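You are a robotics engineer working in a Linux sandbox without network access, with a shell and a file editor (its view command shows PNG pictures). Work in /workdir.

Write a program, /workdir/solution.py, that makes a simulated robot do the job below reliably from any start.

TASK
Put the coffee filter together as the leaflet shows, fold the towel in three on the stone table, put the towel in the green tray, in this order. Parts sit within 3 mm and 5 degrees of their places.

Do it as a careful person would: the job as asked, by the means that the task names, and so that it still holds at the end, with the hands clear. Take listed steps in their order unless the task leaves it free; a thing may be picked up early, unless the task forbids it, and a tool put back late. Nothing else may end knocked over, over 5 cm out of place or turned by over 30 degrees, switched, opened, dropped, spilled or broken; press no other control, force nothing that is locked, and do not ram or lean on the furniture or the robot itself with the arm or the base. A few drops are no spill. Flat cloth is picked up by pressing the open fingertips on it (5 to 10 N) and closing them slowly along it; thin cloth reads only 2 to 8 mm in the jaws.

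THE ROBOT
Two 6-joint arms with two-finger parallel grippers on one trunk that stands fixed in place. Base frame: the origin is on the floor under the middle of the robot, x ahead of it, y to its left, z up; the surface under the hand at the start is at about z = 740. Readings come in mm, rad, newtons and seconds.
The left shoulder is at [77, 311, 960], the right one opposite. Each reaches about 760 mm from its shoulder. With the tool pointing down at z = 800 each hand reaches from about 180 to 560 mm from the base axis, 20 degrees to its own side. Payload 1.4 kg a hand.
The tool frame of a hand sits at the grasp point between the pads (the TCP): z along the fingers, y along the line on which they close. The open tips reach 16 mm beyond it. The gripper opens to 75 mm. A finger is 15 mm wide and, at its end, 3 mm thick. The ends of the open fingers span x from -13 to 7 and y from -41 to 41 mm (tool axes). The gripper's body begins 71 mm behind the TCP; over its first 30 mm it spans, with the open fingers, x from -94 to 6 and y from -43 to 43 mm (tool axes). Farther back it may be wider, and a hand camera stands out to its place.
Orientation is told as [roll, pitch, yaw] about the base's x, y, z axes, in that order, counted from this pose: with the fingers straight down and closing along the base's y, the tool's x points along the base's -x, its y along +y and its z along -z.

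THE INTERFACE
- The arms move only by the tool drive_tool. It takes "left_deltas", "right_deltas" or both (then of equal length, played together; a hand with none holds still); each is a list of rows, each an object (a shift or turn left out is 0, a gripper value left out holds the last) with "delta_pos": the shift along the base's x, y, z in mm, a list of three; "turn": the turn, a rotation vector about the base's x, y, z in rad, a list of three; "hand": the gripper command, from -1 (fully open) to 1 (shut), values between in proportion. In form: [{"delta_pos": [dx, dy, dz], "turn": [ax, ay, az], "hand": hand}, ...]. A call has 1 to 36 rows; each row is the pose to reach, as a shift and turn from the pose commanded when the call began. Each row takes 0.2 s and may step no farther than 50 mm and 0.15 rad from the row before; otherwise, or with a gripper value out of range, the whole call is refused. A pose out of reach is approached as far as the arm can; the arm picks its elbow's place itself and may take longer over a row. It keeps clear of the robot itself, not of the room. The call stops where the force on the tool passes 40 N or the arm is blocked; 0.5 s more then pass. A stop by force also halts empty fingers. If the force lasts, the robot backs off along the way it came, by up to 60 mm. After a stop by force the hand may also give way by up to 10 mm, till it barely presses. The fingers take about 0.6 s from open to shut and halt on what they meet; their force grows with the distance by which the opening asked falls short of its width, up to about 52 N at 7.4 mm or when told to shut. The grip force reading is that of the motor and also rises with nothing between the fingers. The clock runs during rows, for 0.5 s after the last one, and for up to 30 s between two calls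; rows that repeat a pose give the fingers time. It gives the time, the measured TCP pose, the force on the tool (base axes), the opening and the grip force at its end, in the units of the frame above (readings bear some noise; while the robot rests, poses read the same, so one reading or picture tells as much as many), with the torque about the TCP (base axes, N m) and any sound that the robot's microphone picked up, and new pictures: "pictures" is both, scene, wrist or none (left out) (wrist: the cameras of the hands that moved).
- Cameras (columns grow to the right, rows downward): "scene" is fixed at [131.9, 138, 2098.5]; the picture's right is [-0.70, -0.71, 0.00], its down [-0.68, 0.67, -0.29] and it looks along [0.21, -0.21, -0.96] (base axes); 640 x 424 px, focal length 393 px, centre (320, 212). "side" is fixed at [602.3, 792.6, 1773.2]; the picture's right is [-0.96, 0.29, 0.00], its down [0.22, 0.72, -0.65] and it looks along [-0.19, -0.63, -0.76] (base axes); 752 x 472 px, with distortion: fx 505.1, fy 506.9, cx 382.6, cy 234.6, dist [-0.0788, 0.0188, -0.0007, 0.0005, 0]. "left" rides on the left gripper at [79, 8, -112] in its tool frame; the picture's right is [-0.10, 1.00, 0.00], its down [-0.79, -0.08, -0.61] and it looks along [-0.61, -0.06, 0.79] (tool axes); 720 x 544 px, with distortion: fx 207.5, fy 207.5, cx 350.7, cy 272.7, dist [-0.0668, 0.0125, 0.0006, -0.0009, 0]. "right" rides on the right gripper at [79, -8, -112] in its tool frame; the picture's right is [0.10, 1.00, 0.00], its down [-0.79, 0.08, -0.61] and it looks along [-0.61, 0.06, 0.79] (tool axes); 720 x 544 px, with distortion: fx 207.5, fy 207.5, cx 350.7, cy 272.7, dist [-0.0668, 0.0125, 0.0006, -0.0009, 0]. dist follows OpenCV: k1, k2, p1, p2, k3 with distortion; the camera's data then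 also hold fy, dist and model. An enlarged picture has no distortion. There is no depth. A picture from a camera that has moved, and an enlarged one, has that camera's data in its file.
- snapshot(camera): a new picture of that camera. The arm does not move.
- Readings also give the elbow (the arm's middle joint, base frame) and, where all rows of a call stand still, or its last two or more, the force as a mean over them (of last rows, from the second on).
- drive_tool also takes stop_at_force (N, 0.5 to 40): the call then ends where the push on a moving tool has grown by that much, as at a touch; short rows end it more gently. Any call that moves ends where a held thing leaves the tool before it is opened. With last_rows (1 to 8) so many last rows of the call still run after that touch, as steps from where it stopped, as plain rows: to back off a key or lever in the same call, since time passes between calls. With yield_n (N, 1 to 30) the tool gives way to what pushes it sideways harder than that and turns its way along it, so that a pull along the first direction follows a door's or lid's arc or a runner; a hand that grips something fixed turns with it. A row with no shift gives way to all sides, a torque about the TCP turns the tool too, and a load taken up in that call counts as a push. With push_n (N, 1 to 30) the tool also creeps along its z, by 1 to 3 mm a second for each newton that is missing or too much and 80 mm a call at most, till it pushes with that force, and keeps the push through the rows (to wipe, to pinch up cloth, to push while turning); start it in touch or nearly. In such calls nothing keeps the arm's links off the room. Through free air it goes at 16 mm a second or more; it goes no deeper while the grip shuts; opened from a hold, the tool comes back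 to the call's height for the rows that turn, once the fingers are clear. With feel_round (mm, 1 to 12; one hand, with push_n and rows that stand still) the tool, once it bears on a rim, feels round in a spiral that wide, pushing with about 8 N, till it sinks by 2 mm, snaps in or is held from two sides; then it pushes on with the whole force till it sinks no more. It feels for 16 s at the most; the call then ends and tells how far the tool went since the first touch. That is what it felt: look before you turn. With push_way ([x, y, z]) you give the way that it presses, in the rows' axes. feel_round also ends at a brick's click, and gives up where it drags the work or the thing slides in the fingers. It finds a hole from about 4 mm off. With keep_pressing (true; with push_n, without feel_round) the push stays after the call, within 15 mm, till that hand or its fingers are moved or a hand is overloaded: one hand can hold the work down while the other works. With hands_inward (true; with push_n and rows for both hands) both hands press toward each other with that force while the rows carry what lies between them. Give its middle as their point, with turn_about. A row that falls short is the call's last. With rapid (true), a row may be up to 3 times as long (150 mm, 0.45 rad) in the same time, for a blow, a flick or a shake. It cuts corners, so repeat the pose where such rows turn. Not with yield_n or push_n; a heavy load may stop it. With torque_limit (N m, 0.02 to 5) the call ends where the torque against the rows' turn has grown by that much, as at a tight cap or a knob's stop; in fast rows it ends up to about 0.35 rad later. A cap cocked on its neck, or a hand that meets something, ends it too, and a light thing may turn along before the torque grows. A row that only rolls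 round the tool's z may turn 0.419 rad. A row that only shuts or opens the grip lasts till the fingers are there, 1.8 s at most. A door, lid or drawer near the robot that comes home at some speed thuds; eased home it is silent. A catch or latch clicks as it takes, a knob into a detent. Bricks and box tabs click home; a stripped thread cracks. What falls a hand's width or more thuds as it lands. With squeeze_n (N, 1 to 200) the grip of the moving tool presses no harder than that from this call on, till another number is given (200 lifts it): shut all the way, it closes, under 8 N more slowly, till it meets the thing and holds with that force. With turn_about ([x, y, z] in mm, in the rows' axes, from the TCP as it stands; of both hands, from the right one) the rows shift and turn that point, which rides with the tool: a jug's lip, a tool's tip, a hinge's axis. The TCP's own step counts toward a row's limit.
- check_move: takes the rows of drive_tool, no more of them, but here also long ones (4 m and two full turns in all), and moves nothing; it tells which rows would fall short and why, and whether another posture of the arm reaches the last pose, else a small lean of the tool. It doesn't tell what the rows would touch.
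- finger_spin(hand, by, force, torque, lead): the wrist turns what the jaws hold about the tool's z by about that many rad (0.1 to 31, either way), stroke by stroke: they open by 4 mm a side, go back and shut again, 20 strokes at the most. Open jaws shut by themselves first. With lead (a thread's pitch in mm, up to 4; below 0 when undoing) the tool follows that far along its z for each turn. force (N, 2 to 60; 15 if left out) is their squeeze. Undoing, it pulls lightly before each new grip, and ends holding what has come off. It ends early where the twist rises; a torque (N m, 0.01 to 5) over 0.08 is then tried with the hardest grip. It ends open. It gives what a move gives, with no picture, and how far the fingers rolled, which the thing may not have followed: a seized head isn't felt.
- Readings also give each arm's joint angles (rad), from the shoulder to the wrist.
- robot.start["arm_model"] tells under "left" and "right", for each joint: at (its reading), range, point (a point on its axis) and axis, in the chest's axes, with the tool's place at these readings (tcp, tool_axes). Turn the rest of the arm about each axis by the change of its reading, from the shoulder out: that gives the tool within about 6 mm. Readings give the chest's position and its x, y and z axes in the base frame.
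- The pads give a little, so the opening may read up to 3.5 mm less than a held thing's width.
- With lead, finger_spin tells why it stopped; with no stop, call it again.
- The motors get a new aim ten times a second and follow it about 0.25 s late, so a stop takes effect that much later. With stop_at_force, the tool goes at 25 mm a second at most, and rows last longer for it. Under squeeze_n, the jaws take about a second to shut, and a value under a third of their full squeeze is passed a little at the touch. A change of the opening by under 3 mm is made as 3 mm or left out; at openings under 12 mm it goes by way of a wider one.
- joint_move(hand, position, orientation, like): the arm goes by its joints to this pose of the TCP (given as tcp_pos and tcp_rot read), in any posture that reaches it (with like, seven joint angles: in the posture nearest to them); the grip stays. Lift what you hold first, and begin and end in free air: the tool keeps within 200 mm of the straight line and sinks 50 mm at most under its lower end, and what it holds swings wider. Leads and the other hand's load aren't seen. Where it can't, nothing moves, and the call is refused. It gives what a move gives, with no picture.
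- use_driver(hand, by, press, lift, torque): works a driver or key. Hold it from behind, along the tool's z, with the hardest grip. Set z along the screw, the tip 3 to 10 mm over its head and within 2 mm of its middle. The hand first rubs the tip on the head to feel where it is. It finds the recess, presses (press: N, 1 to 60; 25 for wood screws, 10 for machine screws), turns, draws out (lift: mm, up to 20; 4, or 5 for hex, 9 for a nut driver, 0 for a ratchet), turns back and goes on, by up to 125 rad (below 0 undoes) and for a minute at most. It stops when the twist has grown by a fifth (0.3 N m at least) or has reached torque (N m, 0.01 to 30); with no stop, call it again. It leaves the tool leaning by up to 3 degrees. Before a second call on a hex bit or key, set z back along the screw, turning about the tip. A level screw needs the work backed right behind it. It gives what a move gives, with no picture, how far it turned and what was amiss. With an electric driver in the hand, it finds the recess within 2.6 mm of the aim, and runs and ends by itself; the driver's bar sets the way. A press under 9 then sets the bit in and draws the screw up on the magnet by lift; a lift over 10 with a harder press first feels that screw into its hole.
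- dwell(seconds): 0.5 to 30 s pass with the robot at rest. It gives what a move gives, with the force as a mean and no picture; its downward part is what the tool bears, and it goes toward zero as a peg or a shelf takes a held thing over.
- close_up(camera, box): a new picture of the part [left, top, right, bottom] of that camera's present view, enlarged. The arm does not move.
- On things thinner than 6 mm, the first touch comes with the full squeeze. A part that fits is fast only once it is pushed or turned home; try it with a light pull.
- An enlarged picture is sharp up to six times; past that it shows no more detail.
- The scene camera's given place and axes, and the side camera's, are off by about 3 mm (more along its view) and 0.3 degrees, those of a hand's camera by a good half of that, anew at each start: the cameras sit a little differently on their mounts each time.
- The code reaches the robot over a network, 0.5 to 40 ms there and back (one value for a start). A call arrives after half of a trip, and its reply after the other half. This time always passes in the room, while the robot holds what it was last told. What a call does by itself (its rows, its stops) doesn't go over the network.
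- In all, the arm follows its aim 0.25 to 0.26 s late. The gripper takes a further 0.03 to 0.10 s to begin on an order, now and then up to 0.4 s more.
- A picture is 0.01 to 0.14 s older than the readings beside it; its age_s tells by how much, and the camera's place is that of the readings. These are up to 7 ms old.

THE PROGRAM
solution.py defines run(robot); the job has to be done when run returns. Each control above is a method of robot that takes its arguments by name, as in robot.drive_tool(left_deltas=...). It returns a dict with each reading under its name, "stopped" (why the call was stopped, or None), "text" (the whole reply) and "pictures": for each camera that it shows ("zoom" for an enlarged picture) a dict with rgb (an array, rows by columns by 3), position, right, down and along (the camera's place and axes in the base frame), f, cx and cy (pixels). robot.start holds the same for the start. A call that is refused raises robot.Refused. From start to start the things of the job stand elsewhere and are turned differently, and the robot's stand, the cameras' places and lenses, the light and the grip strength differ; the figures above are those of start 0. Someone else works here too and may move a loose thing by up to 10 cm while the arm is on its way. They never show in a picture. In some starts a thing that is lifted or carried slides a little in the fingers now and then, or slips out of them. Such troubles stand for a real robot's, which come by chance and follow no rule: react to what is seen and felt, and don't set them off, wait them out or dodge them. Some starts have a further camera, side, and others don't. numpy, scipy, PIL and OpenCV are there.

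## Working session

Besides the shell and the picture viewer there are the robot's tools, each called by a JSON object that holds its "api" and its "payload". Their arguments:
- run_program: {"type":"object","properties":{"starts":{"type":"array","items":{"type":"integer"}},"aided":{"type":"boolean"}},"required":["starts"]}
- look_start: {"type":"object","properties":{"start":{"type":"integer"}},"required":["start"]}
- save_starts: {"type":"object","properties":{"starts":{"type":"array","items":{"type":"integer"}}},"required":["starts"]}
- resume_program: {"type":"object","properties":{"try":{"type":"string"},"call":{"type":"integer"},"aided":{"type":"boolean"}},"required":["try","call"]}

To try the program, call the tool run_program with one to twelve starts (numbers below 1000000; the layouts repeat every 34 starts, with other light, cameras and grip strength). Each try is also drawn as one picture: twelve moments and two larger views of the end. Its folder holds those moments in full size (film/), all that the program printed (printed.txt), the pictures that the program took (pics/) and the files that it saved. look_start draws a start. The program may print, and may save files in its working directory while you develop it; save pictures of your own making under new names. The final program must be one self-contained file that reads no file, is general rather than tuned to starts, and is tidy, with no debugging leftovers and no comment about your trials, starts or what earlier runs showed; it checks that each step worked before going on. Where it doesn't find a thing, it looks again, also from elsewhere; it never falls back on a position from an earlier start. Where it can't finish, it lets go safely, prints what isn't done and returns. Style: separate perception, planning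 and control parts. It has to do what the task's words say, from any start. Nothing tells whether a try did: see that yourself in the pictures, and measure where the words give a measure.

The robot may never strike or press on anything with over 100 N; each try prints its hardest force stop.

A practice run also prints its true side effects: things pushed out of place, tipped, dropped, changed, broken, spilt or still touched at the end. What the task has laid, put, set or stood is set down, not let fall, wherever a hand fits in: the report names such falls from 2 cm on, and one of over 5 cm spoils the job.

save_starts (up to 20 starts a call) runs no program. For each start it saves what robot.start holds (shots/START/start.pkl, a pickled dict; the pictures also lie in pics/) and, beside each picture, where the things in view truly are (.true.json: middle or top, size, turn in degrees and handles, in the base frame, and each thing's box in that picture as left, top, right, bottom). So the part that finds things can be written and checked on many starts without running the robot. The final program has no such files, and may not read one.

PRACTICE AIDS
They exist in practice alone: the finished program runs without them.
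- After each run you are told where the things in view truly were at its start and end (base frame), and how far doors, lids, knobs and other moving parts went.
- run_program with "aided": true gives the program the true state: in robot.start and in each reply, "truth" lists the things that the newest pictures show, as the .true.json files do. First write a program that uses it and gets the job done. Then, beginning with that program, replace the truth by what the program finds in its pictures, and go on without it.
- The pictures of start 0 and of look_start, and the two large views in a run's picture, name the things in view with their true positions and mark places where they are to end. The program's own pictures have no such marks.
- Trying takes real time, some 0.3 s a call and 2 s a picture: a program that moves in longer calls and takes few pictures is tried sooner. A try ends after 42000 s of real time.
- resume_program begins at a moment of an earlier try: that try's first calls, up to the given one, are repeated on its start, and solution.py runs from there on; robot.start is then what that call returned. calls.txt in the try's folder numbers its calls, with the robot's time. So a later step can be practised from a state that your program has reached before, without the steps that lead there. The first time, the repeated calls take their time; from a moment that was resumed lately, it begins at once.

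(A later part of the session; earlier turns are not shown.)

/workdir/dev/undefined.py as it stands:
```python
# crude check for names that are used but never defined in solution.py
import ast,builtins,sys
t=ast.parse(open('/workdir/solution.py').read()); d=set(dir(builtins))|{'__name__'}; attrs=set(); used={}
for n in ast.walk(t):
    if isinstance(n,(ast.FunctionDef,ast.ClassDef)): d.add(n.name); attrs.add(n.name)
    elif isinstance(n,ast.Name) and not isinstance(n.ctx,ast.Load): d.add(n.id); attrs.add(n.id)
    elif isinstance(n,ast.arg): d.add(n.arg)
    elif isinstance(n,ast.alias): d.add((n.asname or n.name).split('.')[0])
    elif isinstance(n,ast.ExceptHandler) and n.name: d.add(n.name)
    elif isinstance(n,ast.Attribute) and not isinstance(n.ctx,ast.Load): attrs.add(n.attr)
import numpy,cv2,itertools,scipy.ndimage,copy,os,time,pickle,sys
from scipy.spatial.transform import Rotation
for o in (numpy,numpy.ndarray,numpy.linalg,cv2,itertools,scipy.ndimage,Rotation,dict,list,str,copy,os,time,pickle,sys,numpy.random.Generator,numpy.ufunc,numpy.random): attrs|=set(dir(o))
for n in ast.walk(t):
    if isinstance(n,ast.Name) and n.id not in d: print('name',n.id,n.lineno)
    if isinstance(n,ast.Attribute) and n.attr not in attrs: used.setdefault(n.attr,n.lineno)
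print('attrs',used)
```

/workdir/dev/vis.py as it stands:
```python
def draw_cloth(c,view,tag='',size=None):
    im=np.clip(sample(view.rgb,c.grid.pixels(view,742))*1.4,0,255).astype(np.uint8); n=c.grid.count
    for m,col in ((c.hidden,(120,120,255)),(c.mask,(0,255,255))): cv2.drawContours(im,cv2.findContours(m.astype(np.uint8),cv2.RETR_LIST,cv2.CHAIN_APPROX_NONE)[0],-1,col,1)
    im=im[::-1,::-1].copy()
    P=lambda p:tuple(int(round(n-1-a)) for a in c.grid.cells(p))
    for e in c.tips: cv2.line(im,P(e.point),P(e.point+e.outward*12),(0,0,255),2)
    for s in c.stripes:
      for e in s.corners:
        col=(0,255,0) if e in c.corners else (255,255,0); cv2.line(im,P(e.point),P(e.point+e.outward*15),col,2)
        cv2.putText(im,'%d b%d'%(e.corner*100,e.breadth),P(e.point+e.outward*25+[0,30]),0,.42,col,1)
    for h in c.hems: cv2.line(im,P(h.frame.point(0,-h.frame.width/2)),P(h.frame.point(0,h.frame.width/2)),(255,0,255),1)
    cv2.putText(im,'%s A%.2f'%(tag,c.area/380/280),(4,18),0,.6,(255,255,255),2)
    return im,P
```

```bash
cd /workdir/dev; cat t58.py; python3 t58.py; cat off.py
```

```text
from off import *
import json,glob
ims=[]
for s in (14,32):
    T,rig,B,sc=setup(s); v=View(start(s)['pictures']['scene']); k=2.0
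    x,y=np.mgrid[1000:-200:-k,500:-1000:-k]; px=v.project(np.c_[x.ravel(),y.ravel(),0*x.ravel()+740]).reshape(*x.shape,2).astype(np.float32)
    im=np.clip(cv2.remap(v.rgb,px[...,0],px[...,1],cv2.INTER_LINEAR)*1.3,0,255).astype(np.uint8); P=lambda p:(int((500-p[1])/k),int((1000-p[0])/k))
    for side,arm in rig.arms.items():
        for r,c in((500,(0,255,0)),(650,(255,255,0)),(62,(255,0,0))): cv2.circle(im,P(arm.kinematics.base),int(r/k),c,1)
    cv2.polylines(im,[np.array([P(p) for p in B.table.corners()])],True,(0,255,255))
    for n in('tray','board'): cv2.polylines(im,[np.array([P(p) for p in B.slab(n).corners()])],True,(255,0,255))
    cv2.line(im,P((163,500)),P((163,-500)),(255,0,0))
    for xx in range(0,1000,200): cv2.putText(im,str(xx),P((xx,495)),0,.5,(255,255,255),1)
    for yy in range(-800,500,200): cv2.putText(im,str(yy),P((-190,yy)),0,.5,(255,255,255),1)
    ims.append(im)
    for n,t in T.items(): print(s,n,{a:t[a] for a in t if a in('centre','top','size','yaw')})
save_montage(ims,2)
14 plain filter cup {'centre': [322.0, -41.0, 777.0], 'size': [56.0, 56.0, 58.0], 'yaw': 1.0}
14 pierced filter chamber {'centre': [556.0, -161.0, 782.0], 'size': [56.0, 55.0, 68.0], 'yaw': -131.0}
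14 filter plunger {'centre': [375.0, 34.0, 773.0], 'size': [46.0, 46.0, 50.0], 'yaw': 134.0}
14 filter lid {'centre': [451.0, -129.0, 761.0], 'size': [56.0, 56.0, 26.0], 'yaw': 45.0}
14 towel {'centre': [319.0, -360.0, 762.0]}
14 stone table {'top': [350.0, -421.0, 740.0], 'size': [1190.0, 780.0], 'yaw': -135.0}
14 towel tray {'top': [35.0, -461.0, 744.0], 'size': [174.0, 334.0], 'yaw': -134.0}
14 green tray {'centre': [35.0, -461.0, 751.0], 'size': [180.0, 340.0, 22.0], 'yaw': -134.0}
14 coffee filter board {'centre': [426.0, -105.0, 744.0], 'size': [130.0, 300.0, 8.0], 'yaw': -135.0}
32 plain filter cup {'centre': [718.0, -186.0, 775.0], 'size': [56.0, 56.0, 58.0], 'yaw': 18.0}
32 pierced filter chamber {'centre': [506.0, -131.0, 782.0], 'size': [56.0, 55.0, 68.0], 'yaw': 25.0}
32 filter plunger {'centre': [444.0, -28.0, 770.0], 'size': [46.0, 46.0, 50.0], 'yaw': 42.0}
32 filter lid {'centre': [596.0, -161.0, 761.0], 'size': [56.0, 56.0, 26.0], 'yaw': 41.0}
32 towel {'centre': [334.0, -346.0, 768.0]}
32 stone table {'top': [456.0, -456.0, 740.0], 'size': [1190.0, 780.0], 'yaw': -135.0}
32 towel tray {'top': [141.0, -505.0, 744.0], 'size': [174.0, 334.0], 'yaw': -123.0}
32 green tray {'centre': [141.0, -505.0, 751.0], 'size': [180.0, 340.0, 22.0], 'yaw': -123.0}
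from S import *
class R0:
    def __init__(s,st): s.start=st
def setup(s):
    T=truth(s); st=start(s); rig=Rig(R0(st)); B=Bench(rig)
    sc=View(st['pictures']['scene'])
    def slab(n,tn):
        if tn in T: return np.r_[T[tn]['centre'][:2],np.radians(T[tn]['yaw']+90)]
        return find_slab(sc,n)
    B.slabs={'tray':slab('tray','green tray'),'board':slab('board','coffee filter board')}
    B.table=table_frame(B.slab("tray"),B.slab("board"))
    for h in SIDES: rig.arms[h].aim=B.rest_pose(h)
    posts=[(*T[n]['centre'][:2],32.,895. if 'cup' in n else 825.) for n in T if 'filter' in n and 'board' not in n]
    B.posts=posts
    return T,rig,B,sc
```

View /workdir/dev/m.png

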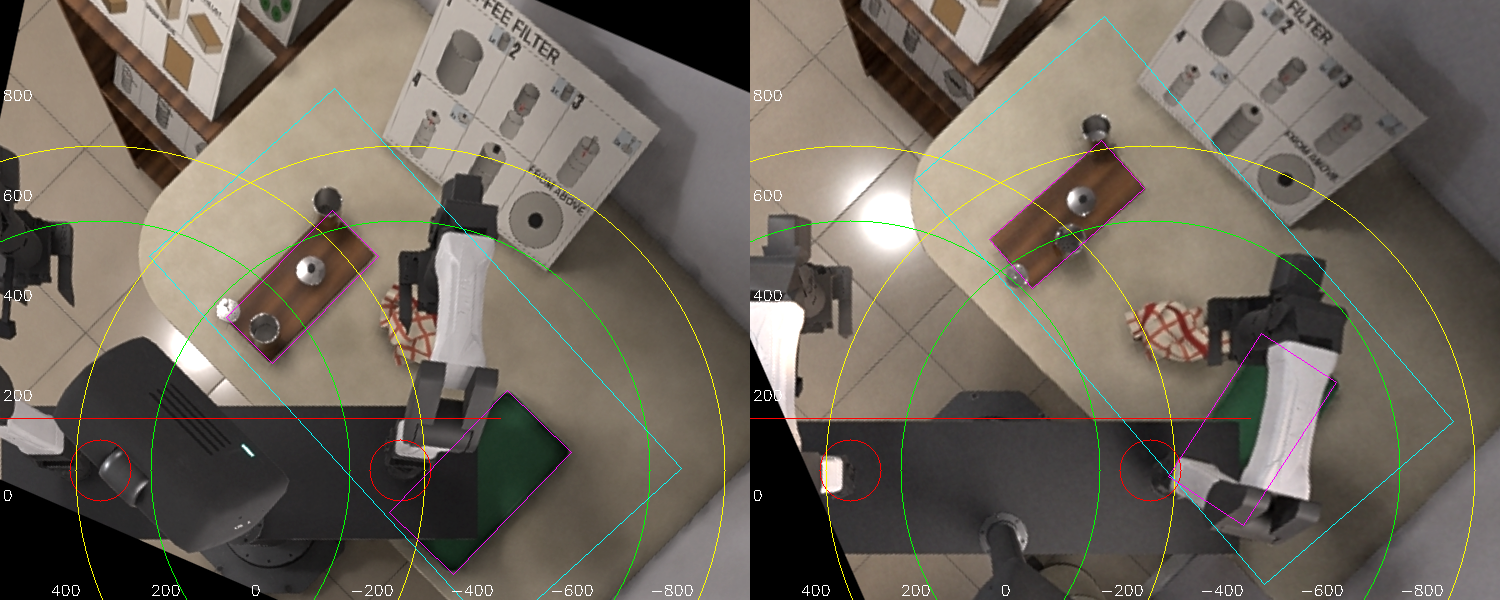

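```bash
cd /workdir; cat src/f_plan.py src/fb_plan_towel.py
```

```text
# ======================================================================== planning: ways for the hands

CAMERA = np.array([79.0, 0.0, -112.0])
HAND_BALLS = np.array([(-3, 0, 5), (-25, 0, -30), (-42, 0, -114), CAMERA, (-44, 0, -150), (-44, 0, -200),
                       (-44, 0, -240)], float)
BALL_RADII = np.array([30, 35, 65, 28, 42, 45, 45, 40, 40, 40, 40, 42], float)
SHADE_RADII = np.r_[BALL_RADII[:len(HAND_BALLS)], 60, 58, 55, 48, 42, 45, 45, 55, 70, 82]
TRAVEL_Z = 935.0


def arm_balls(arm, position, axes):
    """The middles of the balls that cover the hand, its camera and the forearm."""
    hand = position[..., None, :] + np.swapaxes(axes @ HAND_BALLS.T, -1, -2)
    return np.concatenate([hand, arm.kinematics.forearm(position, axes)], axis=-2)


def arm_gap(arms, poses):
    """The least gap between the arms in these poses; an arm without poses stays where it is."""
    left, right = (arm_balls(arms[side], *poses.get(side, arms[side].aim)) for side in SIDES)
    gaps = np.linalg.norm(left[..., None, :] - right[..., None, :, :], axis=-1) - BALL_RADII - BALL_RADII[:, None]
    return np.nanmin(gaps)


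def behind_arms(arms, eye, xy):
    """Which points on the table the arms hide from an eye."""
    rays = at(xy, TABLE_Z) - eye
    rays /= np.linalg.norm(rays, axis=-1, keepdims=True)
    hidden = np.zeros(rays.shape[:-1], bool)
    for arm in arms:
        upper_arm = np.linspace(*arm.kinematics.chain(arm.angles)[2][1:3], 5)
        for ball, radius in zip(np.r_[arm_balls(arm, *arm.pose), upper_arm] - eye, SHADE_RADII):
            hidden |= rays @ ball > np.sqrt(ball @ ball - radius ** 2)
    return hidden


def outside(*excesses):
    """The distance from a box, given by how far a point lies beyond each of its faces."""
    excess = np.array(np.broadcast_arrays(*excesses))
    return np.linalg.norm(np.maximum(excess, 0), axis=0) + np.minimum(excess.max(axis=0), 0)


def table_frame(tray, board):
    """The part of the table that may be used. The tray and the board stand side by side along its front edge."""
    frame = Rect((tray.middle + board.middle) / 2, angle_of(board.middle - tray.middle) - np.pi / 2, 0, 0)
    return Rect(frame.point(65, 0), frame.angle, 500, norm(board.middle - tray.middle) + 500)


class Room:
    """The space on and over the table. Posts are what stands up from it: x, y, radius and top."""

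    def __init__(self, table, tray, board, posts):
        self.table, self.tray, self.board, self.posts = table, tray, board, list(posts)

    def floor_space(self, xy):
        """How far points on the table are from its bounds and from all that stands on it."""
        return np.min([-self.table.distance(xy), self.tray.distance(xy), self.board.distance(xy),
                       self.post_space(xy)], axis=0)

    def finger_space(self, xy):
        """The same for a fingertip, which may also go into the tray but keeps wider of its rim."""
        return np.min([-self.table.distance(xy), abs(self.tray.distance(xy) + 2) - 12, self.board.distance(xy),
                       self.post_space(xy)], axis=0)

    def tray_space(self, xy):
        """The same for the rim of the tray, which may go farther back beside the leaflet."""
        along, across = np.moveaxis(self.table.local(xy), -1, 0)
        return np.min([along + 275, 400 - along, self.table.width / 2 + 25 - abs(across),
                       outside(280 - along, -60 - across), self.board.distance(xy), self.post_space(xy) - 10], axis=0)

    def post_space(self, xy):
        return np.min([np.linalg.norm(xy[..., :2] - post[:2], axis=-1) - post[2] for post in self.posts], axis=0)

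    def ball_space(self, arm, balls):
        """The least gap between an arm's balls and the table, leaflet, walls, own stand and posts."""
        x, y, z = np.moveaxis(balls, -1, 0)
        along, across = np.moveaxis(self.table.local(balls), -1, 0)
        gaps = [z - TABLE_Z + 1000 * (np.arange(len(BALL_RADII)) < 2), 470 - along, outside(265 - along, z - 1020),
                across + self.table.width / 2 + 15, outside(x - 150, abs(y) - 420, z - 850)]
        for px, py, radius, top in self.posts + [(*arm.kinematics.base, 62.0, 1000.0)]:
            gaps.append(outside(np.hypot(x - px, y - py) - radius, z - top))
        return np.min(np.min(gaps, axis=0) - BALL_RADII, axis=-1)


def stance(xy, z, yaw, roll=0.0):
    """Where the fingertips are, and how the hand is turned and rolled; its tilt is left to the planner."""
    return np.array([xy[0], xy[1], z, yaw, roll], float)


def at_height(place, z):
    """A stance over or under another."""
    return np.r_[place[:2], z, place[3:]]


class Route:
    """Tool poses that take the fingertips of one or both hands, in step, through their stances.

    lack is the most by which a pose falls short of room or reach. With an endless step only the
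    stances themselves are judged.
    """

    TILTS = np.arange(-0.5, 1.31, 0.05)
    MARGIN = 14.0

    def __init__(self, room, arms, ways, step=45.0, best_tilt=0.1):
        self.room, self.arms, self.best_tilt = room, arms, best_tilt
        rows, first_tilts = {}, {}
        for side in ways:
            position, axes = arms[side].aim
            roll, pitch, yaw = angles_of(axes)
            rows[side], first_tilts[side] = [np.r_[position + axes @ FINGERTIP, yaw, roll]], -pitch
        for goals, size in zip(zip(*ways.values()), np.broadcast_to(step, len(next(iter(ways.values()))))):
            moves = [goal - rows[side][-1] for side, goal in zip(ways, goals)]
            count = int(np.ceil(max(max(norm(move[:3]) / size, 375 * norm(move[3:]) / size, 0.5) for move in moves)))
            for side, move in zip(ways, moves):
                rows[side] += [rows[side][-1] + move * (i + 1) / count for i in range(count)]
        self.poses, self.tilts, self.lack = {}, {}, 0.0
        for side in ways:
            self.choose_tilts(side, np.array(rows[side][1:]), first_tilts[side], 1000 / np.max(step))
        self.arm_gap = arm_gap(arms, self.poses)
        self.lack = max(self.lack, min(self.MARGIN + 3, arm_gap(arms, {}) - 3) - self.arm_gap)

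    def choose_tilts(self, side, stances, first, stiffness):
        """The smoothest outward tilts near the best one with which the arm reaches the stances and keeps clear."""
        arm = self.arms[side]
        axes = attitude(stances[:, 4:], -self.TILTS, stances[:, 3:4])
        positions = stances[:, None, :3] - axes @ FINGERTIP
        lack = np.nan_to_num(np.maximum(self.MARGIN - self.room.ball_space(arm, arm_balls(arm, positions, axes)), 0))
        lack += 3.0 * ~arm.reaches(positions, axes) + 100.0 * ~arm.reaches(positions, axes, 0.0)
        change = stiffness * (self.TILTS[:, None] - self.TILTS) ** 2
        total, links = stiffness * (self.TILTS - first) ** 2, []
        for cost in 10 * lack + abs(self.TILTS - self.best_tilt):
            links.append(np.argmin(total + change, axis=1))
            total = np.min(total + change, axis=1) + cost
        chosen = [int(total.argmin())]
        for link in links[:0:-1]:
            chosen.insert(0, link[chosen[0]])
        index = np.arange(len(stances)), np.array(chosen)
        self.poses[side], self.tilts[side] = (positions[index], axes[index]), self.TILTS[chosen]
        self.lack = max(self.lack, float(lack[index].max()))

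    def paths(self, openings=None):
        return {side: [(p, r, openings and openings[side]) for p, r in zip(*poses)]
                for side, poses in self.poses.items()}


# ======================================================================== planning: the towel

THIRD = TOWEL_LENGTH / 3
CORNER_HANG_Z, HEM_HANG_Z = TABLE_Z + 470, TABLE_Z + TOWEL_LENGTH + 5
NEAR, NARROW, SHORT_SPAN = -2 * THIRD, 195.0, TOWEL_WIDTH + 25
OTHER = {"left": "right", "right": "left"}


def hang_depth(span):
    """How far the towel hangs from two corners held this far apart."""
    return TOWEL_LENGTH if span < SHORT_SPAN else TOWEL_LENGTH * TOWEL_WIDTH / (span + 45)


class Pinch:
    """A pinch at the towel's outline.

    The inner finger lands on the cloth and stays there; the outer one lands beside the cloth, a little
    lower, and sweeps the edge up against it. A narrow tip is taken between both fingers.
    """

    GAP, BITE, INSET = 8.0, 28.0, 16.0

    def __init__(self, edge, yaw):
        self.edge, self.yaw = edge, yaw
        jaws = left_of(heading(yaw))
        if abs(edge.outward @ jaws) < 0.6:
            self.width, self.roll, self.sweep, self.xy = 62.0, 0.0, np.zeros(2), edge.point - 28 * edge.outward
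        else:
            outer, thick = np.sign(edge.outward @ jaws), edge.layers > 1
            bite = self.BITE if edge.flat else 42.0 if thick else 40.0
            self.width, self.roll = self.GAP + bite, -outer * (0.22 if thick else 0.06)
            self.sweep = -outer * jaws * self.width / 2 * (edge.flat or thick)
            self.xy = edge.point - outer * jaws * (bite - self.GAP) / 2
            if edge.flat:
                self.xy = self.xy - edge.body * (STRIPE_INSET - self.INSET)

    def shifted(self, way):
        other = copy.copy(self)
        other.xy = self.xy + way
        return other

    def deeper(self):
        """The pinch for another try, farther into the cloth."""
        return self.shifted(-(6 if self.edge.flat else 12) * self.edge.outward)

    def at(self, z):
        return stance(self.xy, z, self.yaw, self.roll)

    def way(self):
        return [self.at(z) for z in (TRAVEL_Z, TABLE_Z + 45, TABLE_Z + 8)]


class TowelPlanner:
    """Chooses where to take the towel, and its ways over the lane between the tray and the board."""

    def __init__(self, room, rig):
        self.room, self.rig, self.arms = room, rig, rig.arms
        self.missed = []
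        self.lane = self.find_lane()

    def fits(self, ways, step=np.inf, gap=-np.inf):
        route = Route(self.room, self.arms, ways, step)
        return route.lack <= 0 and route.arm_gap > gap and (
            step == np.inf or route.arm_gap > 100 or self.rig.is_clear(route.paths()))

    def abreast(self, places, lane=None):
        """Ways of both hands side by side through places (along, aside, z, span)."""
        lane = lane or self.lane
        return {side: [stance(lane.point(along, aside + arm.sign * span / 2), z, lane.angle)
                       for along, aside, z, span in places] for side, arm in self.arms.items()}

    def through(self, side, places):
        """A way of one hand through places (xy, z), facing away from its shoulder."""
        return {side: [stance(xy, z, self.arms[side].kinematics.bearing(xy)) for xy, z in places]}

    def first_fit(self, choices, step=np.inf):
        ways = next((ways for ways in choices if self.fits(ways, step)), None)
        if ways is None:
            raise Failure("the hands have no room to lay the towel")
        return ways

    def find_lane(self):
        """The roomiest strip for the towel; its middle is where the far edge is to lie."""
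        table, lanes = self.room.table, []
        along = np.arange(-2 * THIRD - 20, 21, 20.0)
        for far, aside, turn in itertools.product(range(45, 130, 20), range(-150, 151, 10), (0, -0.08, 0.08)):
            lane = Rect(table.point(far, aside), table.angle + turn, 0, 0)
            points = lane.point(along, 0 * along)
            lane.width = 2 * min(self.room.tray.distance(points).min(), self.room.board.distance(points).min())
            if lane.width > TOWEL_WIDTH + 20:
                drawback = 0.25 * abs(lane.middle[1]) + 200 * abs(turn) + 0.3 * abs(far - 85)
                lanes.append((min(lane.width, 400) - drawback - max(lane.middle[0] - 575, 0), lane))
        span = NARROW
        places = (45, 0, HEM_HANG_Z, span), (10, 0, TABLE_Z, span + 40), (-2 * THIRD, 0, TABLE_Z, span)
        for _, lane in sorted(lanes, key=by_worth, reverse=True)[:150]:
            if self.fits(self.abreast(places, lane)):
                return lane
        raise Failure("there is no free place on the table that both hands reach")

    def pinches(self, side, edge, exact=False):
        """The pinches that this hand can make at an edge, the best first."""
        arm, found = self.arms[side], []
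        bearing = arm.kinematics.bearing(edge.point)
        slants = {0: 0.0} if exact or edge.flat else {0: 0.0, 0.5: 0.5, -0.5: 0.5}
        if edge.flat and not exact:
            slants[0.5 * np.sign(edge.outward @ left_of(edge.body))] = 0.4
        if edge.breadth < 36 and not edge.flat:
            slants = {np.pi / 2: 0.0, np.pi / 2 + 0.4: 0.3, np.pi / 2 - 0.4: 0.3, 0: 0.6}
        for slant, flip in itertools.product(slants, (0, np.pi)):
            pinch = Pinch(edge, bearing + wrap(angle_of(edge.outward) - np.pi / 2 + slant + flip - bearing))
            fingers = pinch.xy + np.outer([-1, 1], left_of(heading(pinch.yaw))) * (pinch.width / 2 + 5)
            astride = np.ptp(np.sign(self.room.tray.distance(fingers))) > 0
            if abs(pinch.yaw - bearing) < 2.0 and self.room.finger_space(fingers).min() > 5 and not astride:
                route = Route(self.room, self.arms, {side: [pinch.at(TABLE_Z)]}, np.inf)
                if route.lack <= 0:
                    tilt = route.tilts[side][-1]
                    skid = 22 * max(tilt - 0.15, 0) * heading(pinch.yaw)
                    found.append((tilt + slants[slant] + 0.2 * abs(pinch.yaw - bearing), pinch.shifted(-skid)))
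        return [pinch for _, pinch in sorted(found, key=by_worth)]

    def pinch_at(self, side, edge, other=None):
        """The best pinch at an edge, or None. With the other hand's stance, one from which both can lift."""
        for pinch in self.pinches(side, edge):
            if self.fits({side: pinch.way()}, 60.0, 30.0) and (other is None or any(
                    map(self.fits, self.gathers({side: pinch.at(TABLE_Z), OTHER[side]: other}, HEM_HANG_Z, 215)))):
                return pinch
        return None

    def first_pinch(self, cloth):
        """The hand and the pinch most likely to take the towel by one corner alone."""
        def worth(choice):
            side, edge = choice
            striped = any(norm(corner.point - edge.point) < 40 for corner in cloth.corners)
            far = norm(edge.point - self.arms[side].kinematics.base)
            return (edge.flat + 0.4 * striped - edge.breadth / 40 + norm(edge.point - cloth.middle) / 150
                    - max(far - 520, 0) / 200 + 0.2 * (side == "left")
                    - sum(norm(edge.point - point) < 30 for point in self.missed))

        for side, edge in sorted(itertools.product(SIDES, cloth.tips), key=worth, reverse=True):
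            pinch = self.pinch_at(side, edge)
            if pinch:
                return side, pinch
        raise Failure("no hand can take the towel where it lies")

    def hem(self, cloth, sense):
        """A short edge that shows whole and points away from the robot (sense 1) or toward it (-1), or None."""
        return next((hem for hem in cloth.hems
                     if sense * hem.frame.along @ self.lane.along > 0.8 and hem.overhang < 40), None)

    def side_pinches(self, edges, yaw):
        """The pinches that can be made together at the towel's left and right edges, with both hands facing one way."""
        pinches = {side: pinch for side, edge in edges.items() for pinch in self.pinches(side, edge, True)
                   if abs(wrap(pinch.yaw - yaw)) < 0.1}
        ways = {side: pinch.way() + [pinch.shifted(pinch.sweep).at(TABLE_Z)] for side, pinch in pinches.items()}
        return pinches if ways and self.fits(ways, 60.0) else {}

    def hem_pull(self, side, pinch):
        """The way on which one hand draws a hem by its corner to its place in the lane."""
        goal = self.lane.point(-20, self.arms[side].sign * (TOWEL_WIDTH / 2 - Pinch.BITE))
        return {side: [stance(goal, TABLE_Z + 14, self.lane.angle)]}

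    def gathers(self, stances, z, span):
        """Ways from these stances up and round till the hands stand abreast; they differ in when the hands turn."""
        left, right = (stances[side] for side in SIDES)
        middle, apart = (left + right)[:2] / 2, (left - right)[:2]
        turn = wrap(self.lane.angle + np.pi / 2 - angle_of(apart))
        level = max(left[2], right[2], TABLE_Z + 170)
        shares = (0.0, 0.2, 0.4, 0.6, 0.8, 1.0)
        for aside, *timing in itertools.product((0, -40, 40), *[(1.0, 0.3, 3.0)] * 2):
            ways = {}
            for (side, start), power in zip(stances.items(), timing):
                spread = self.arms[side].sign * unit(apart) * np.clip(NARROW - norm(apart), 0, 30) / 2
                ways[side] = [np.r_[start[:2] + spread, max(start[2], TABLE_Z + 70), start[3:]]]
                for u in shares:
                    width = max(norm(apart) + u * u * (span - norm(apart)), min(norm(apart) + 30 + 150 * u, NARROW))
                    half = heading(angle_of(apart) + u * turn) * width / 2
                    xy = middle + u * (self.lane.point(-90, aside) - middle) + self.arms[side].sign * half
                    yaw = start[3] + u ** power * (self.lane.angle - start[3])
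                    ways[side].append(stance(xy, level + u * (z - level), yaw, (1 - u) * start[4]))
            yield ways

    def lays(self, span):
        """Ways that lay the towel toward the robot from two holds this far apart."""
        depth = hang_depth(span)
        nears = NEAR + np.arange(-25 * (span < SHORT_SPAN), 61, 28)
        for near, low, aside, far in itertools.product(nears, (40, 100),
                                                       (0, -30, 30, -60, -90, -120), (130, 90, 45, 0)):
            yield self.abreast([(far, aside, TABLE_Z + depth + 20, span),
                                (near, aside, TABLE_Z + max(depth - 270, low), span)])

    def forward_lays(self, span):
        """Ways that lay the towel away from the robot, hanging by a short edge."""
        for length, near in itertools.product((360, 330, 300), range(-300, -149, 20)):
            yield self.abreast([(near, 0, HEM_HANG_Z + 15, span), (near + length, 0, TABLE_Z + 110, span)])

    @staticmethod
    def zigzag(hem, span):
        """The ways that fold the towel back to its near hem and forward again, a third each time."""
        frame = Rect(hem.frame.middle, hem.frame.angle + np.pi, 0, 0)
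        places = (THIRD + 10, 228), (-5, 105), (35, 85), (80, 42), (THIRD - Pinch.INSET, 12)
        return {side: [stance(frame.point(along, sign * span / 2), TABLE_Z + height, wrap(frame.angle))
                       for along, height in places] for side, sign in zip(SIDES, (1, -1))}

    def leans(self, stances):
        """Ways in which the hands keep their holds but lean and turn outward, to leave room between them."""
        for leans in itertools.product((0.45, 0.25, 0.0), (-0.45, -0.25, 0.0)):
            yield {side: [np.r_[stances[side][:3], self.lane.angle + lean, -lean]] for side, lean in zip(SIDES, leans)}

    def lookouts(self, side, xy):
        """Places from which a free hand sees the table round a point."""
        arm = self.arms[side]
        for aside, back in ((40, 0), (80, 20), (120, 50), (160, 90), (200, 130)):
            spot = xy + arm.sign * aside * self.lane.across - back * heading(arm.kinematics.bearing(xy))
            yield self.through(side, [(spot, TRAVEL_Z)])

    def asides(self, side):
        """Places over the robot's stand where a hand is swung outward, farther out of the scene camera's view."""
        arm = self.arms[side]
        return (self.through(side, [(arm.kinematics.base + 135 * heading(arm.sign * swing), TABLE_Z + 280)])
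                for swing in (1.4, 1.1, 0.8, 0.25))

    def tail_line(self, side):
        """Where one hand can let the towel hang, and where to it then draws it, away from the other hand."""
        arm, lines = self.arms[side], []
        for along, aside, angle in itertools.product(range(-160, 41, 40), range(-150, 61, 30), np.arange(1.4, 3, 0.25)):
            first = self.lane.point(along, arm.sign * aside)
            last = first + 285 * heading(self.lane.angle + arm.sign * angle)
            points = np.linspace(first, last, 7)
            space = min(self.room.floor_space(points[:5]).min() + 20, self.room.post_space(points).min() - 50,
                        -self.room.table.distance(last) - 10)
            reach = max(norm(first - self.arms[OTHER[side]].kinematics.base), norm(first - arm.kinematics.base) - 90)
            lines.append((2 * min(space, 100) - max(reach - 470, 0) - 20 * abs(angle - 2.1), first, last))
        for _, first, last in sorted(lines, key=by_worth, reverse=True)[:80]:
            if self.fits(self.through(side, [(first, CORNER_HANG_Z), (last, TABLE_Z + 250), (last, TABLE_Z + 30)])):
                return first, last
        raise Failure("there is no room to draw the towel out")

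    def next_pinch(self, cloth, stances, ages):
        """With the towel laid out from both hands: the hand that is to take a new corner and its pinch, or None.

        Best is a corner of the upper layer that shares a short edge with the one in the other hand.
        A hold that has come to nothing several times may be on several layers, and is given up.
        """
        def worth(choice):
            side, edge = choice
            way = stances[OTHER[side]][:2] - edge.point
            partners = unit(way) @ edge.outward < -0.85 and abs(norm(way) - TOWEL_WIDTH + 50) < 70
            return partners + edge.corner + 2 * uncovered[edge] + 0.1 * ages[side] + norm(way) / 800

        uncovered = {edge: cloth.uncovered(edge) for edge in cloth.corners
                     if min(norm(edge.point - hold[:2]) for hold in stances.values()) > 100}
        sides = [side for side in SIDES if ages[OTHER[side]] < max(3, ages[side] + 1)]
        for side, edge in sorted(itertools.product(sides, uncovered), key=worth, reverse=True):
            pinch = self.pinch_at(side, edge, stances[OTHER[side]])
            if pinch:
                return side, pinch
        return None

    def packet(self, cloth):
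        """The rectangle of the folded towel, with its length pointing left and its width toward the robot."""
        box = cloth.box()
        return Rect(box.middle, self.lane.angle + np.pi / 2 + wrap(box.angle - self.lane.angle - np.pi / 2, np.pi),
                    box.length, box.width)

    @staticmethod
    def grip_inset(cloth, packet):
        """How far in from the far side of the folded towel the fingers cover both the lower fold and the upper hem."""
        stripe = max(cloth.stripes, key=lambda stripe: stripe.length)
        hem = packet.width / 2 + packet.local(stripe.middle)[1] - STRIPE_INSET
        fold = 0 if hem > 6 else max(1.2 * (packet.width - THIRD - 2), 0)
        return max(fold + 15, hem + 9)

    def draw_in(self, packet, inset):
        """The pinches at the far corners of the folded towel, and the ways that draw it over the rim into the tray.

        The bottom layer hangs on the fold that is held, and nothing leaves the ground by more than the rim needs.
        """
        tray = self.room.tray
        tray = Rect(tray.middle, packet.angle + wrap(tray.angle - packet.angle, np.pi), *TRAY_SIZE)
        edges = {side: Edge(packet.point(arm.sign * packet.length / 2, inset - packet.width / 2), arm.sign * packet.along,
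                            layers=3) for side, arm in self.arms.items()}
        pinches, ways = self.side_pinches(edges, packet.angle - np.pi / 2), {}
        for side, pinch in pinches.items():
            first = pinch.xy + pinch.sweep + 8 * edges[side].outward
            last = tray.point(packet.local(first)[0], packet.local(edges[side].point)[1] - 9)
            ways[side] = [stance(first + share * (last - first), TABLE_Z + height, pinch.yaw, (1 - share) * pinch.roll)
                          for share, height in ((0.04, 40), (0.25, 54), (0.75, 48), (1.0, 16))]
        return pinches, ways
```

```bash
cd /workdir/dev; cat tw.py e20.py cl1.py | cut -c1-260; cat lg.sh
```

```text
exec(open('/workdir/dev/vis.py').read())
DEV={}
def posts_from_truth(B):
    T=B.rig.robot.truth; B.posts=[(*(np.array(T[n]['centre'])+toff(B))[:2],32.,895. if 'cup' in n else 825.) for n in T if 'filter' in n and 'board' not in n and 'leaflet' not in n]
def tcorners(J): return np.array(J.rig.robot.truth['towel']['own_corners'])+toff(J.bench)
def put(im,txt): cv2.putText(im,txt,(4,432),0,.8,(0,0,0),4); cv2.putText(im,txt,(4,432),0,.8,(255,255,255),2)
_look=TowelJob.look
def dev_look(self,camera,*a,**k):
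    c=_look(self,camera,*a,**k); spy=self.rig.robot; v=self.rig.true_view(camera,View(spy.last['pictures']['zoom'])); t=spy.truth['towel']; C=tcorners(self); tag=sys._getframe(1).f_code.co_name.replace('from_','')[:4]+'F'*bool(self.folded)+'H'*bool(self.by_hem
    im,P0=draw_cloth(c,v,''); f=441/len(im); im=cv2.resize(im,(441,441)); P=lambda p:tuple(int(a*f) for a in P0(p))
    put(im,'%d #%d %s o%.2f'%(start_no(),spy.n,tag,t['lies_open']))
    for i,p in enumerate(C): cv2.putText(im,str(i),P(p),0,.7,(255,0,255),2)
    TowelJob.im=(im,P,'top_%03d.png'%spy.n); cv2.imwrite(TowelJob.im[2],im[...,::-1])
    print('LOOK #%d'%spy.n,tag,np.c_[self.planner.lane.local(C),C[:,2]-740].astype(int).tolist(),[int(norm(C[i]-C[i-1])) for i in range(4)],t['lies_open'],t['top_z'],'hems',[(int(h.frame.width),len(h.corners),int(h.flaw),int(h.overhang)) for h in c.hems],{k:v 
    pickle.dump((v,t,self.bench.slabs,toff(self.bench),c.grid.origin,c.grid.count,self.bench.table_colours[camera],self.planner.lane,tag,np.packbits(c.hidden)),open('look_%03d.pkl'%spy.n,'wb'))
    return c
TowelJob.look=dev_look
_pinch=ClothHands.pinch
def dev_pinch(self,pinches):
    if hasattr(TowelJob,'im'):
        im,P,f=TowelJob.im
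        for h,p in pinches.items():
            d=left_of(heading(p.yaw))*p.width/2; cv2.line(im,P(p.xy-d),P(p.xy+d),(0,0,0),3); cv2.putText(im,h[0].upper(),P(p.xy+d),0,.8,(0,0,0),2)
        cv2.imwrite(f,im[...,::-1])
    held=_pinch(self,pinches)
    for h,p in pinches.items():
        print('PINCH #%d'%self.rig.robot.n,h,'flat' if p.edge.flat else 'end' if p.edge.body is not None else 'tip','V%s b%d w%d'%(getattr(p.edge,'v','-'),p.edge.breadth,p.width),'op',self.arms[h].opening,'tilt %.2f'%np.arccos(-self.arms[h].aim[1][2,2]),'err',
        if DEV.get('shots') and p.edge.flat: shot(self.bench,self,h,'',45)
    return held
ClothHands.pinch=dev_pinch
def side_top(J,tag,P=None,rad=330):
    B=J.bench; B.rig.rest(); side_view(B.rig.robot,at(J.planner.lane.point(-90,0),930) if P is None else P,rad); im=B.rig.robot.last['pictures']['zoom']['rgb']; w=im.shape[1]; im=cv2.resize(im[:,w//2-236:w//2+236],(441,441))
    im=np.clip(im*1.3,0,255).astype(np.uint8); put(im,'%d #%d %s'%(start_no(),B.rig.robot.n,tag)); cv2.imwrite('top_%03d.png'%B.rig.robot.n,im[...,::-1])
def holds(J):
    C=tcorners(J); return {h:(int(np.linalg.norm(C-J.hands.tip(h),axis=1).argmin()),int(np.linalg.norm(C-J.hands.tip(h),axis=1).min()),J.rig.arms[h].opening) for h in J.hands.holding(SIDES)}
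_hl=hang_length
def hang_length(view,tip,table):
    L=_hl(view,tip,table); J=DEV['J']; C=tcorners(J); print('HANG #%d est %d true %d'%(J.rig.robot.n,L,tip[2]-C[:,2].min()),holds(J))
    pickle.dump((view,tip,table,C),open('hang_%03d.pkl'%J.rig.robot.n,'wb')); return L
_spread=TowelJob.stretch
def dev_spread(self,*q):
    a=self.span; DEV['T']=[]; s=_spread(self,*q); self.rig.picture('scene'); print('SPREAD #%d'%self.rig.robot.n,int(a),int(self.span),holds(self),DEV['T'][-2:],'hang',int(self.hands.tip('left')[2]-tcorners(self)[:,2].min()),'of',int(self.hands.tip('left')[2]-
TowelJob.stretch=dev_spread
_ten=ClothHands.tension
def dev_ten(self):
    t=_ten(self); DEV['T'].append((int(self.span()),round(float(t),1))); return t
ClothHands.tension=dev_ten
_press=ClothHands.press
def dev_press(self,w,sh,sq):
    if sq>20: print('STIFF',{h:self.arms[h].opening for h in w})
    _press(self,w,sh,sq)
ClothHands.press=dev_press
_pd=TowelJob.put_down
def dev_pd(self):
    import traceback; e=sys.exc_info(); spy=self.rig.robot
    print('TROUBLE #%d'%spy.n,e[1],'>'.join(f.name for f in traceback.extract_tb(e[2]) if 'dev_' not in f.name))
    self.rig.robot=None; pickle.dump(self,open('trouble_%03d.pkl'%spy.n,'wb')); self.rig.robot=spy; _pd(self)
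TowelJob.put_down=dev_pd
_sv=TowelJob.survey
def dev_sv(self):
    self.bench.park()
    if self.folded: checkpoint(self,self.rig,'f_%d'%(self.rig.robot.n+1))
    if self.rig.robot.t>DEV.get('limit',1e9): raise SystemError('time')
    return _sv(self)
TowelJob.survey=dev_sv
for _n in ('from_one_hand','from_both_hands'):
    def _w(f):
        def dev_g(J):
            if J.rig.robot.t>DEV.get('limit',1e9)+60: raise SystemError('time')
            return f(J)
        return dev_g
    setattr(TowelJob,_n,_w(getattr(TowelJob,_n)))
def true_err(C):
    best=None
    for m in (1,-1):
        I=np.array([(0,140*m),(0,-140*m),(THIRD,-140*m),(THIRD,140*m)],float); I-=I.mean(0); X=C[:,:2]-C[:,:2].mean(0)
        a=np.arctan2(np.sum(I[:,0]*X[:,1]-I[:,1]*X[:,0]),np.sum(I*X)); e=np.linalg.norm(I@rotation([0,0,a])[:2,:2].T-X,axis=1)
        if best is None or e.max()<best.max(): best=e
    return best
_flaw=Cloth.fold_flaw
def dev_flaw(self):
    J=DEV['J']; f=_flaw(self); b=self.box(); C=tcorners(J); t=J.bench.slab('tray')
    print('PACKET #%d t%d flaw %.0f true'%(J.rig.robot.n,J.rig.robot.t,f),true_err(C).astype(int),'hems %d %d'%(norm(C[0]-C[1]),norm(C[2]-C[3])),'%d x %d'%(b.length,b.width),'out %d'%t.distance(self.points).max(),'at',t.local(b.middle).astype(int),'z',int(C[:,
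Cloth.fold_flaw=dev_flaw
_so=ClothHands.smooth_out
def dev_so(self,*a):
    J=DEV['J']; C=tcorners(J); op=[self.arms[h].opening for h in SIDES]; sp=self.span(); _so(self,*a); self.rig.picture('scene'); D=tcorners(J); i=min((0,2),key=lambda i:norm(D[i]+D[i+1]-self.tip('left')-self.tip('right')))
    print('WIPE #%d'%self.rig.robot.n,sys._getframe(1).f_code.co_name,op,'span %d hem before %d after %d z'%(sp,norm(C[i]-C[i+1]),norm(D[i]-D[i+1])),(D[i:i+2,2]-740).astype(int))
ClothHands.smooth_out=dev_so
_st=TowelJob.slide_tray
def dev_st(self,goal):
    spy=self.rig.robot; n=spy.n; ok=_st(self,goal); self.bench.park(); self.rig.picture('scene'); t=spy.truth['green tray']
    c=np.array(t['centre'])+toff(self.bench); print('TRAY #%d-%d'%(n,spy.n),'off',goal.local(c).astype(int),'turn %.0f'%np.degrees(wrap(np.radians(t['yaw']+90)-goal.angle,np.pi)),'z',t['centre'][2],ok); return ok
TowelJob.slide_tray=dev_st
_carry=ClothHands.carry
def dev_carry(self,ways,*a,**k):
    r=_carry(self,ways,*a,**k); f=sys._getframe(1).f_code.co_name
    if f=='into_tray' and len(ways['left'])==1: print('LIFTED',[self.arms[h].opening for h in SIDES])
    elif f=='into_tray': side_top(DEV['J'],'drawn',self.tip('left')/2+self.tip('right')/2-[40,0,0],210); print('DRAWN inset %d'%DEV.get('inset',-1),[self.arms[h].opening for h in SIDES],r)
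    if f=='slide': print('SLIDE',r,self.arms['right'].opening,self.arms['right'].force)
    return r
ClothHands.carry=dev_carry
_di=TowelPlanner.draw_in
def dev_di(self,packet,inset): DEV['inset']=inset; return _di(self,packet,inset)
TowelPlanner.draw_in=dev_di
_FI,_TI,_job=FilterJob.__init__,TowelJob.__init__,run
def dev_fi(self,B): checkpoint(B,B.rig,'cal'); _FI(self,B); FD['J']=self
def dev_ti(self,B):
    note(FD['J'],'END'); B.park(); checkpoint(B,B.rig,'filter'); DEV['limit']=B.rig.robot.t+LIMIT; DEV['t0']=B.rig.robot.t; DEV['J']=self; _TI(self,B)
FilterJob.__init__,TowelJob.__init__=dev_fi,dev_ti
_fpd=FilterJob.put_down
def dev_fpd(self):
    if sys.exc_info()[1]: print('FILTERFAIL',sys.exc_info()[1])
    _fpd(self)
FilterJob.put_down=dev_fpd
LIMIT=2600
def run(robot):
    spy=Spy(robot); _job(spy); print('DONE t%d towel %d'%(spy.t,spy.t-DEV.get('t0',0)))
def shot(B,H,h,tag,rad=60):
    z=B.rig.close_up(h,around(H.tip(h),rad)); im=cv2.resize(z.rgb,(360,272),interpolation=cv2.INTER_AREA); cv2.putText(im,'%s %s %.1f'%(h[0],tag,B.rig.arms[h].opening),(3,260),0,.6,(255,255,0),1); cv2.imwrite('w_%03d.png'%B.rig.robot.n,im[...,::-1])
def sshot(B,P,rad,tag):
    B.rig.rest(); side_view(B.rig.robot,P,rad); im=cv2.resize(B.rig.robot.last['pictures']['zoom']['rgb'],(433,272),interpolation=cv2.INTER_AREA)[:,36:396].copy(); cv2.putText(im,tag,(3,260),0,.6,(255,255,0),1); cv2.imwrite('w_%03d.png'%B.rig.robot.n,im[...,::
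def far_pair(C):
    pair=max(((0,1),(2,3)),key=lambda p:C[p[0],0]+C[p[1],0]); i,j=sorted(pair,key=lambda i:-C[i,1]); return C[i,:2],C[j,:2]
def grab(B,H,spots,**kw):
    held=H.pinch(spots,**kw)
    for k in range(3):
        miss={h:spots[h] for h in spots if h not in held}
        if not miss: break
        print('MISS',list(miss)); H.let_go(list(miss)); held+=H.pinch(miss,**kw)
    return held
#!/bin/bash
# lg.sh RUN pattern [starts]
cd /workdir; r=$1; p=$2; shift; shift
for d in $(ls -d runs/${r}_start* | sort -V); do s=${d##*start}; if [ $# -gt 0 ] && [[ ! " $* " =~ " $s " ]]; then continue; fi; echo "== $s"; grep -E "$p" $d/log.txt | cut -c1-${W:-130}; grep -A40 "^EXC" $d/log.txt | grep -E '^  File|Failure|Error' | sed 's/.*, in //' | tr '\n' '>' | cut -c1-220; done
```

```bash
cd /workdir/dev; ./mk.sh harness.py cl0.py cl1.py fl.py tw.py e20.py; python3 undefined.py; rm -rf ../src_052; cp -r ../src ../src_052; df -h /workdir | tail -1
```

```text
name draw_cloth 2994
attrs {'co_name': 3081, 'ModuleType': 2859, 'f_code': 3081, 'mid': 2894, 'snapshot': 2935, 'dwell': 1694, 'drive_tool': 1750, 'format_exc': 3108, 'check_move': 1820, 'extract_tb': 3040}
/dev/vda        252G   28G   54G  34% /
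```

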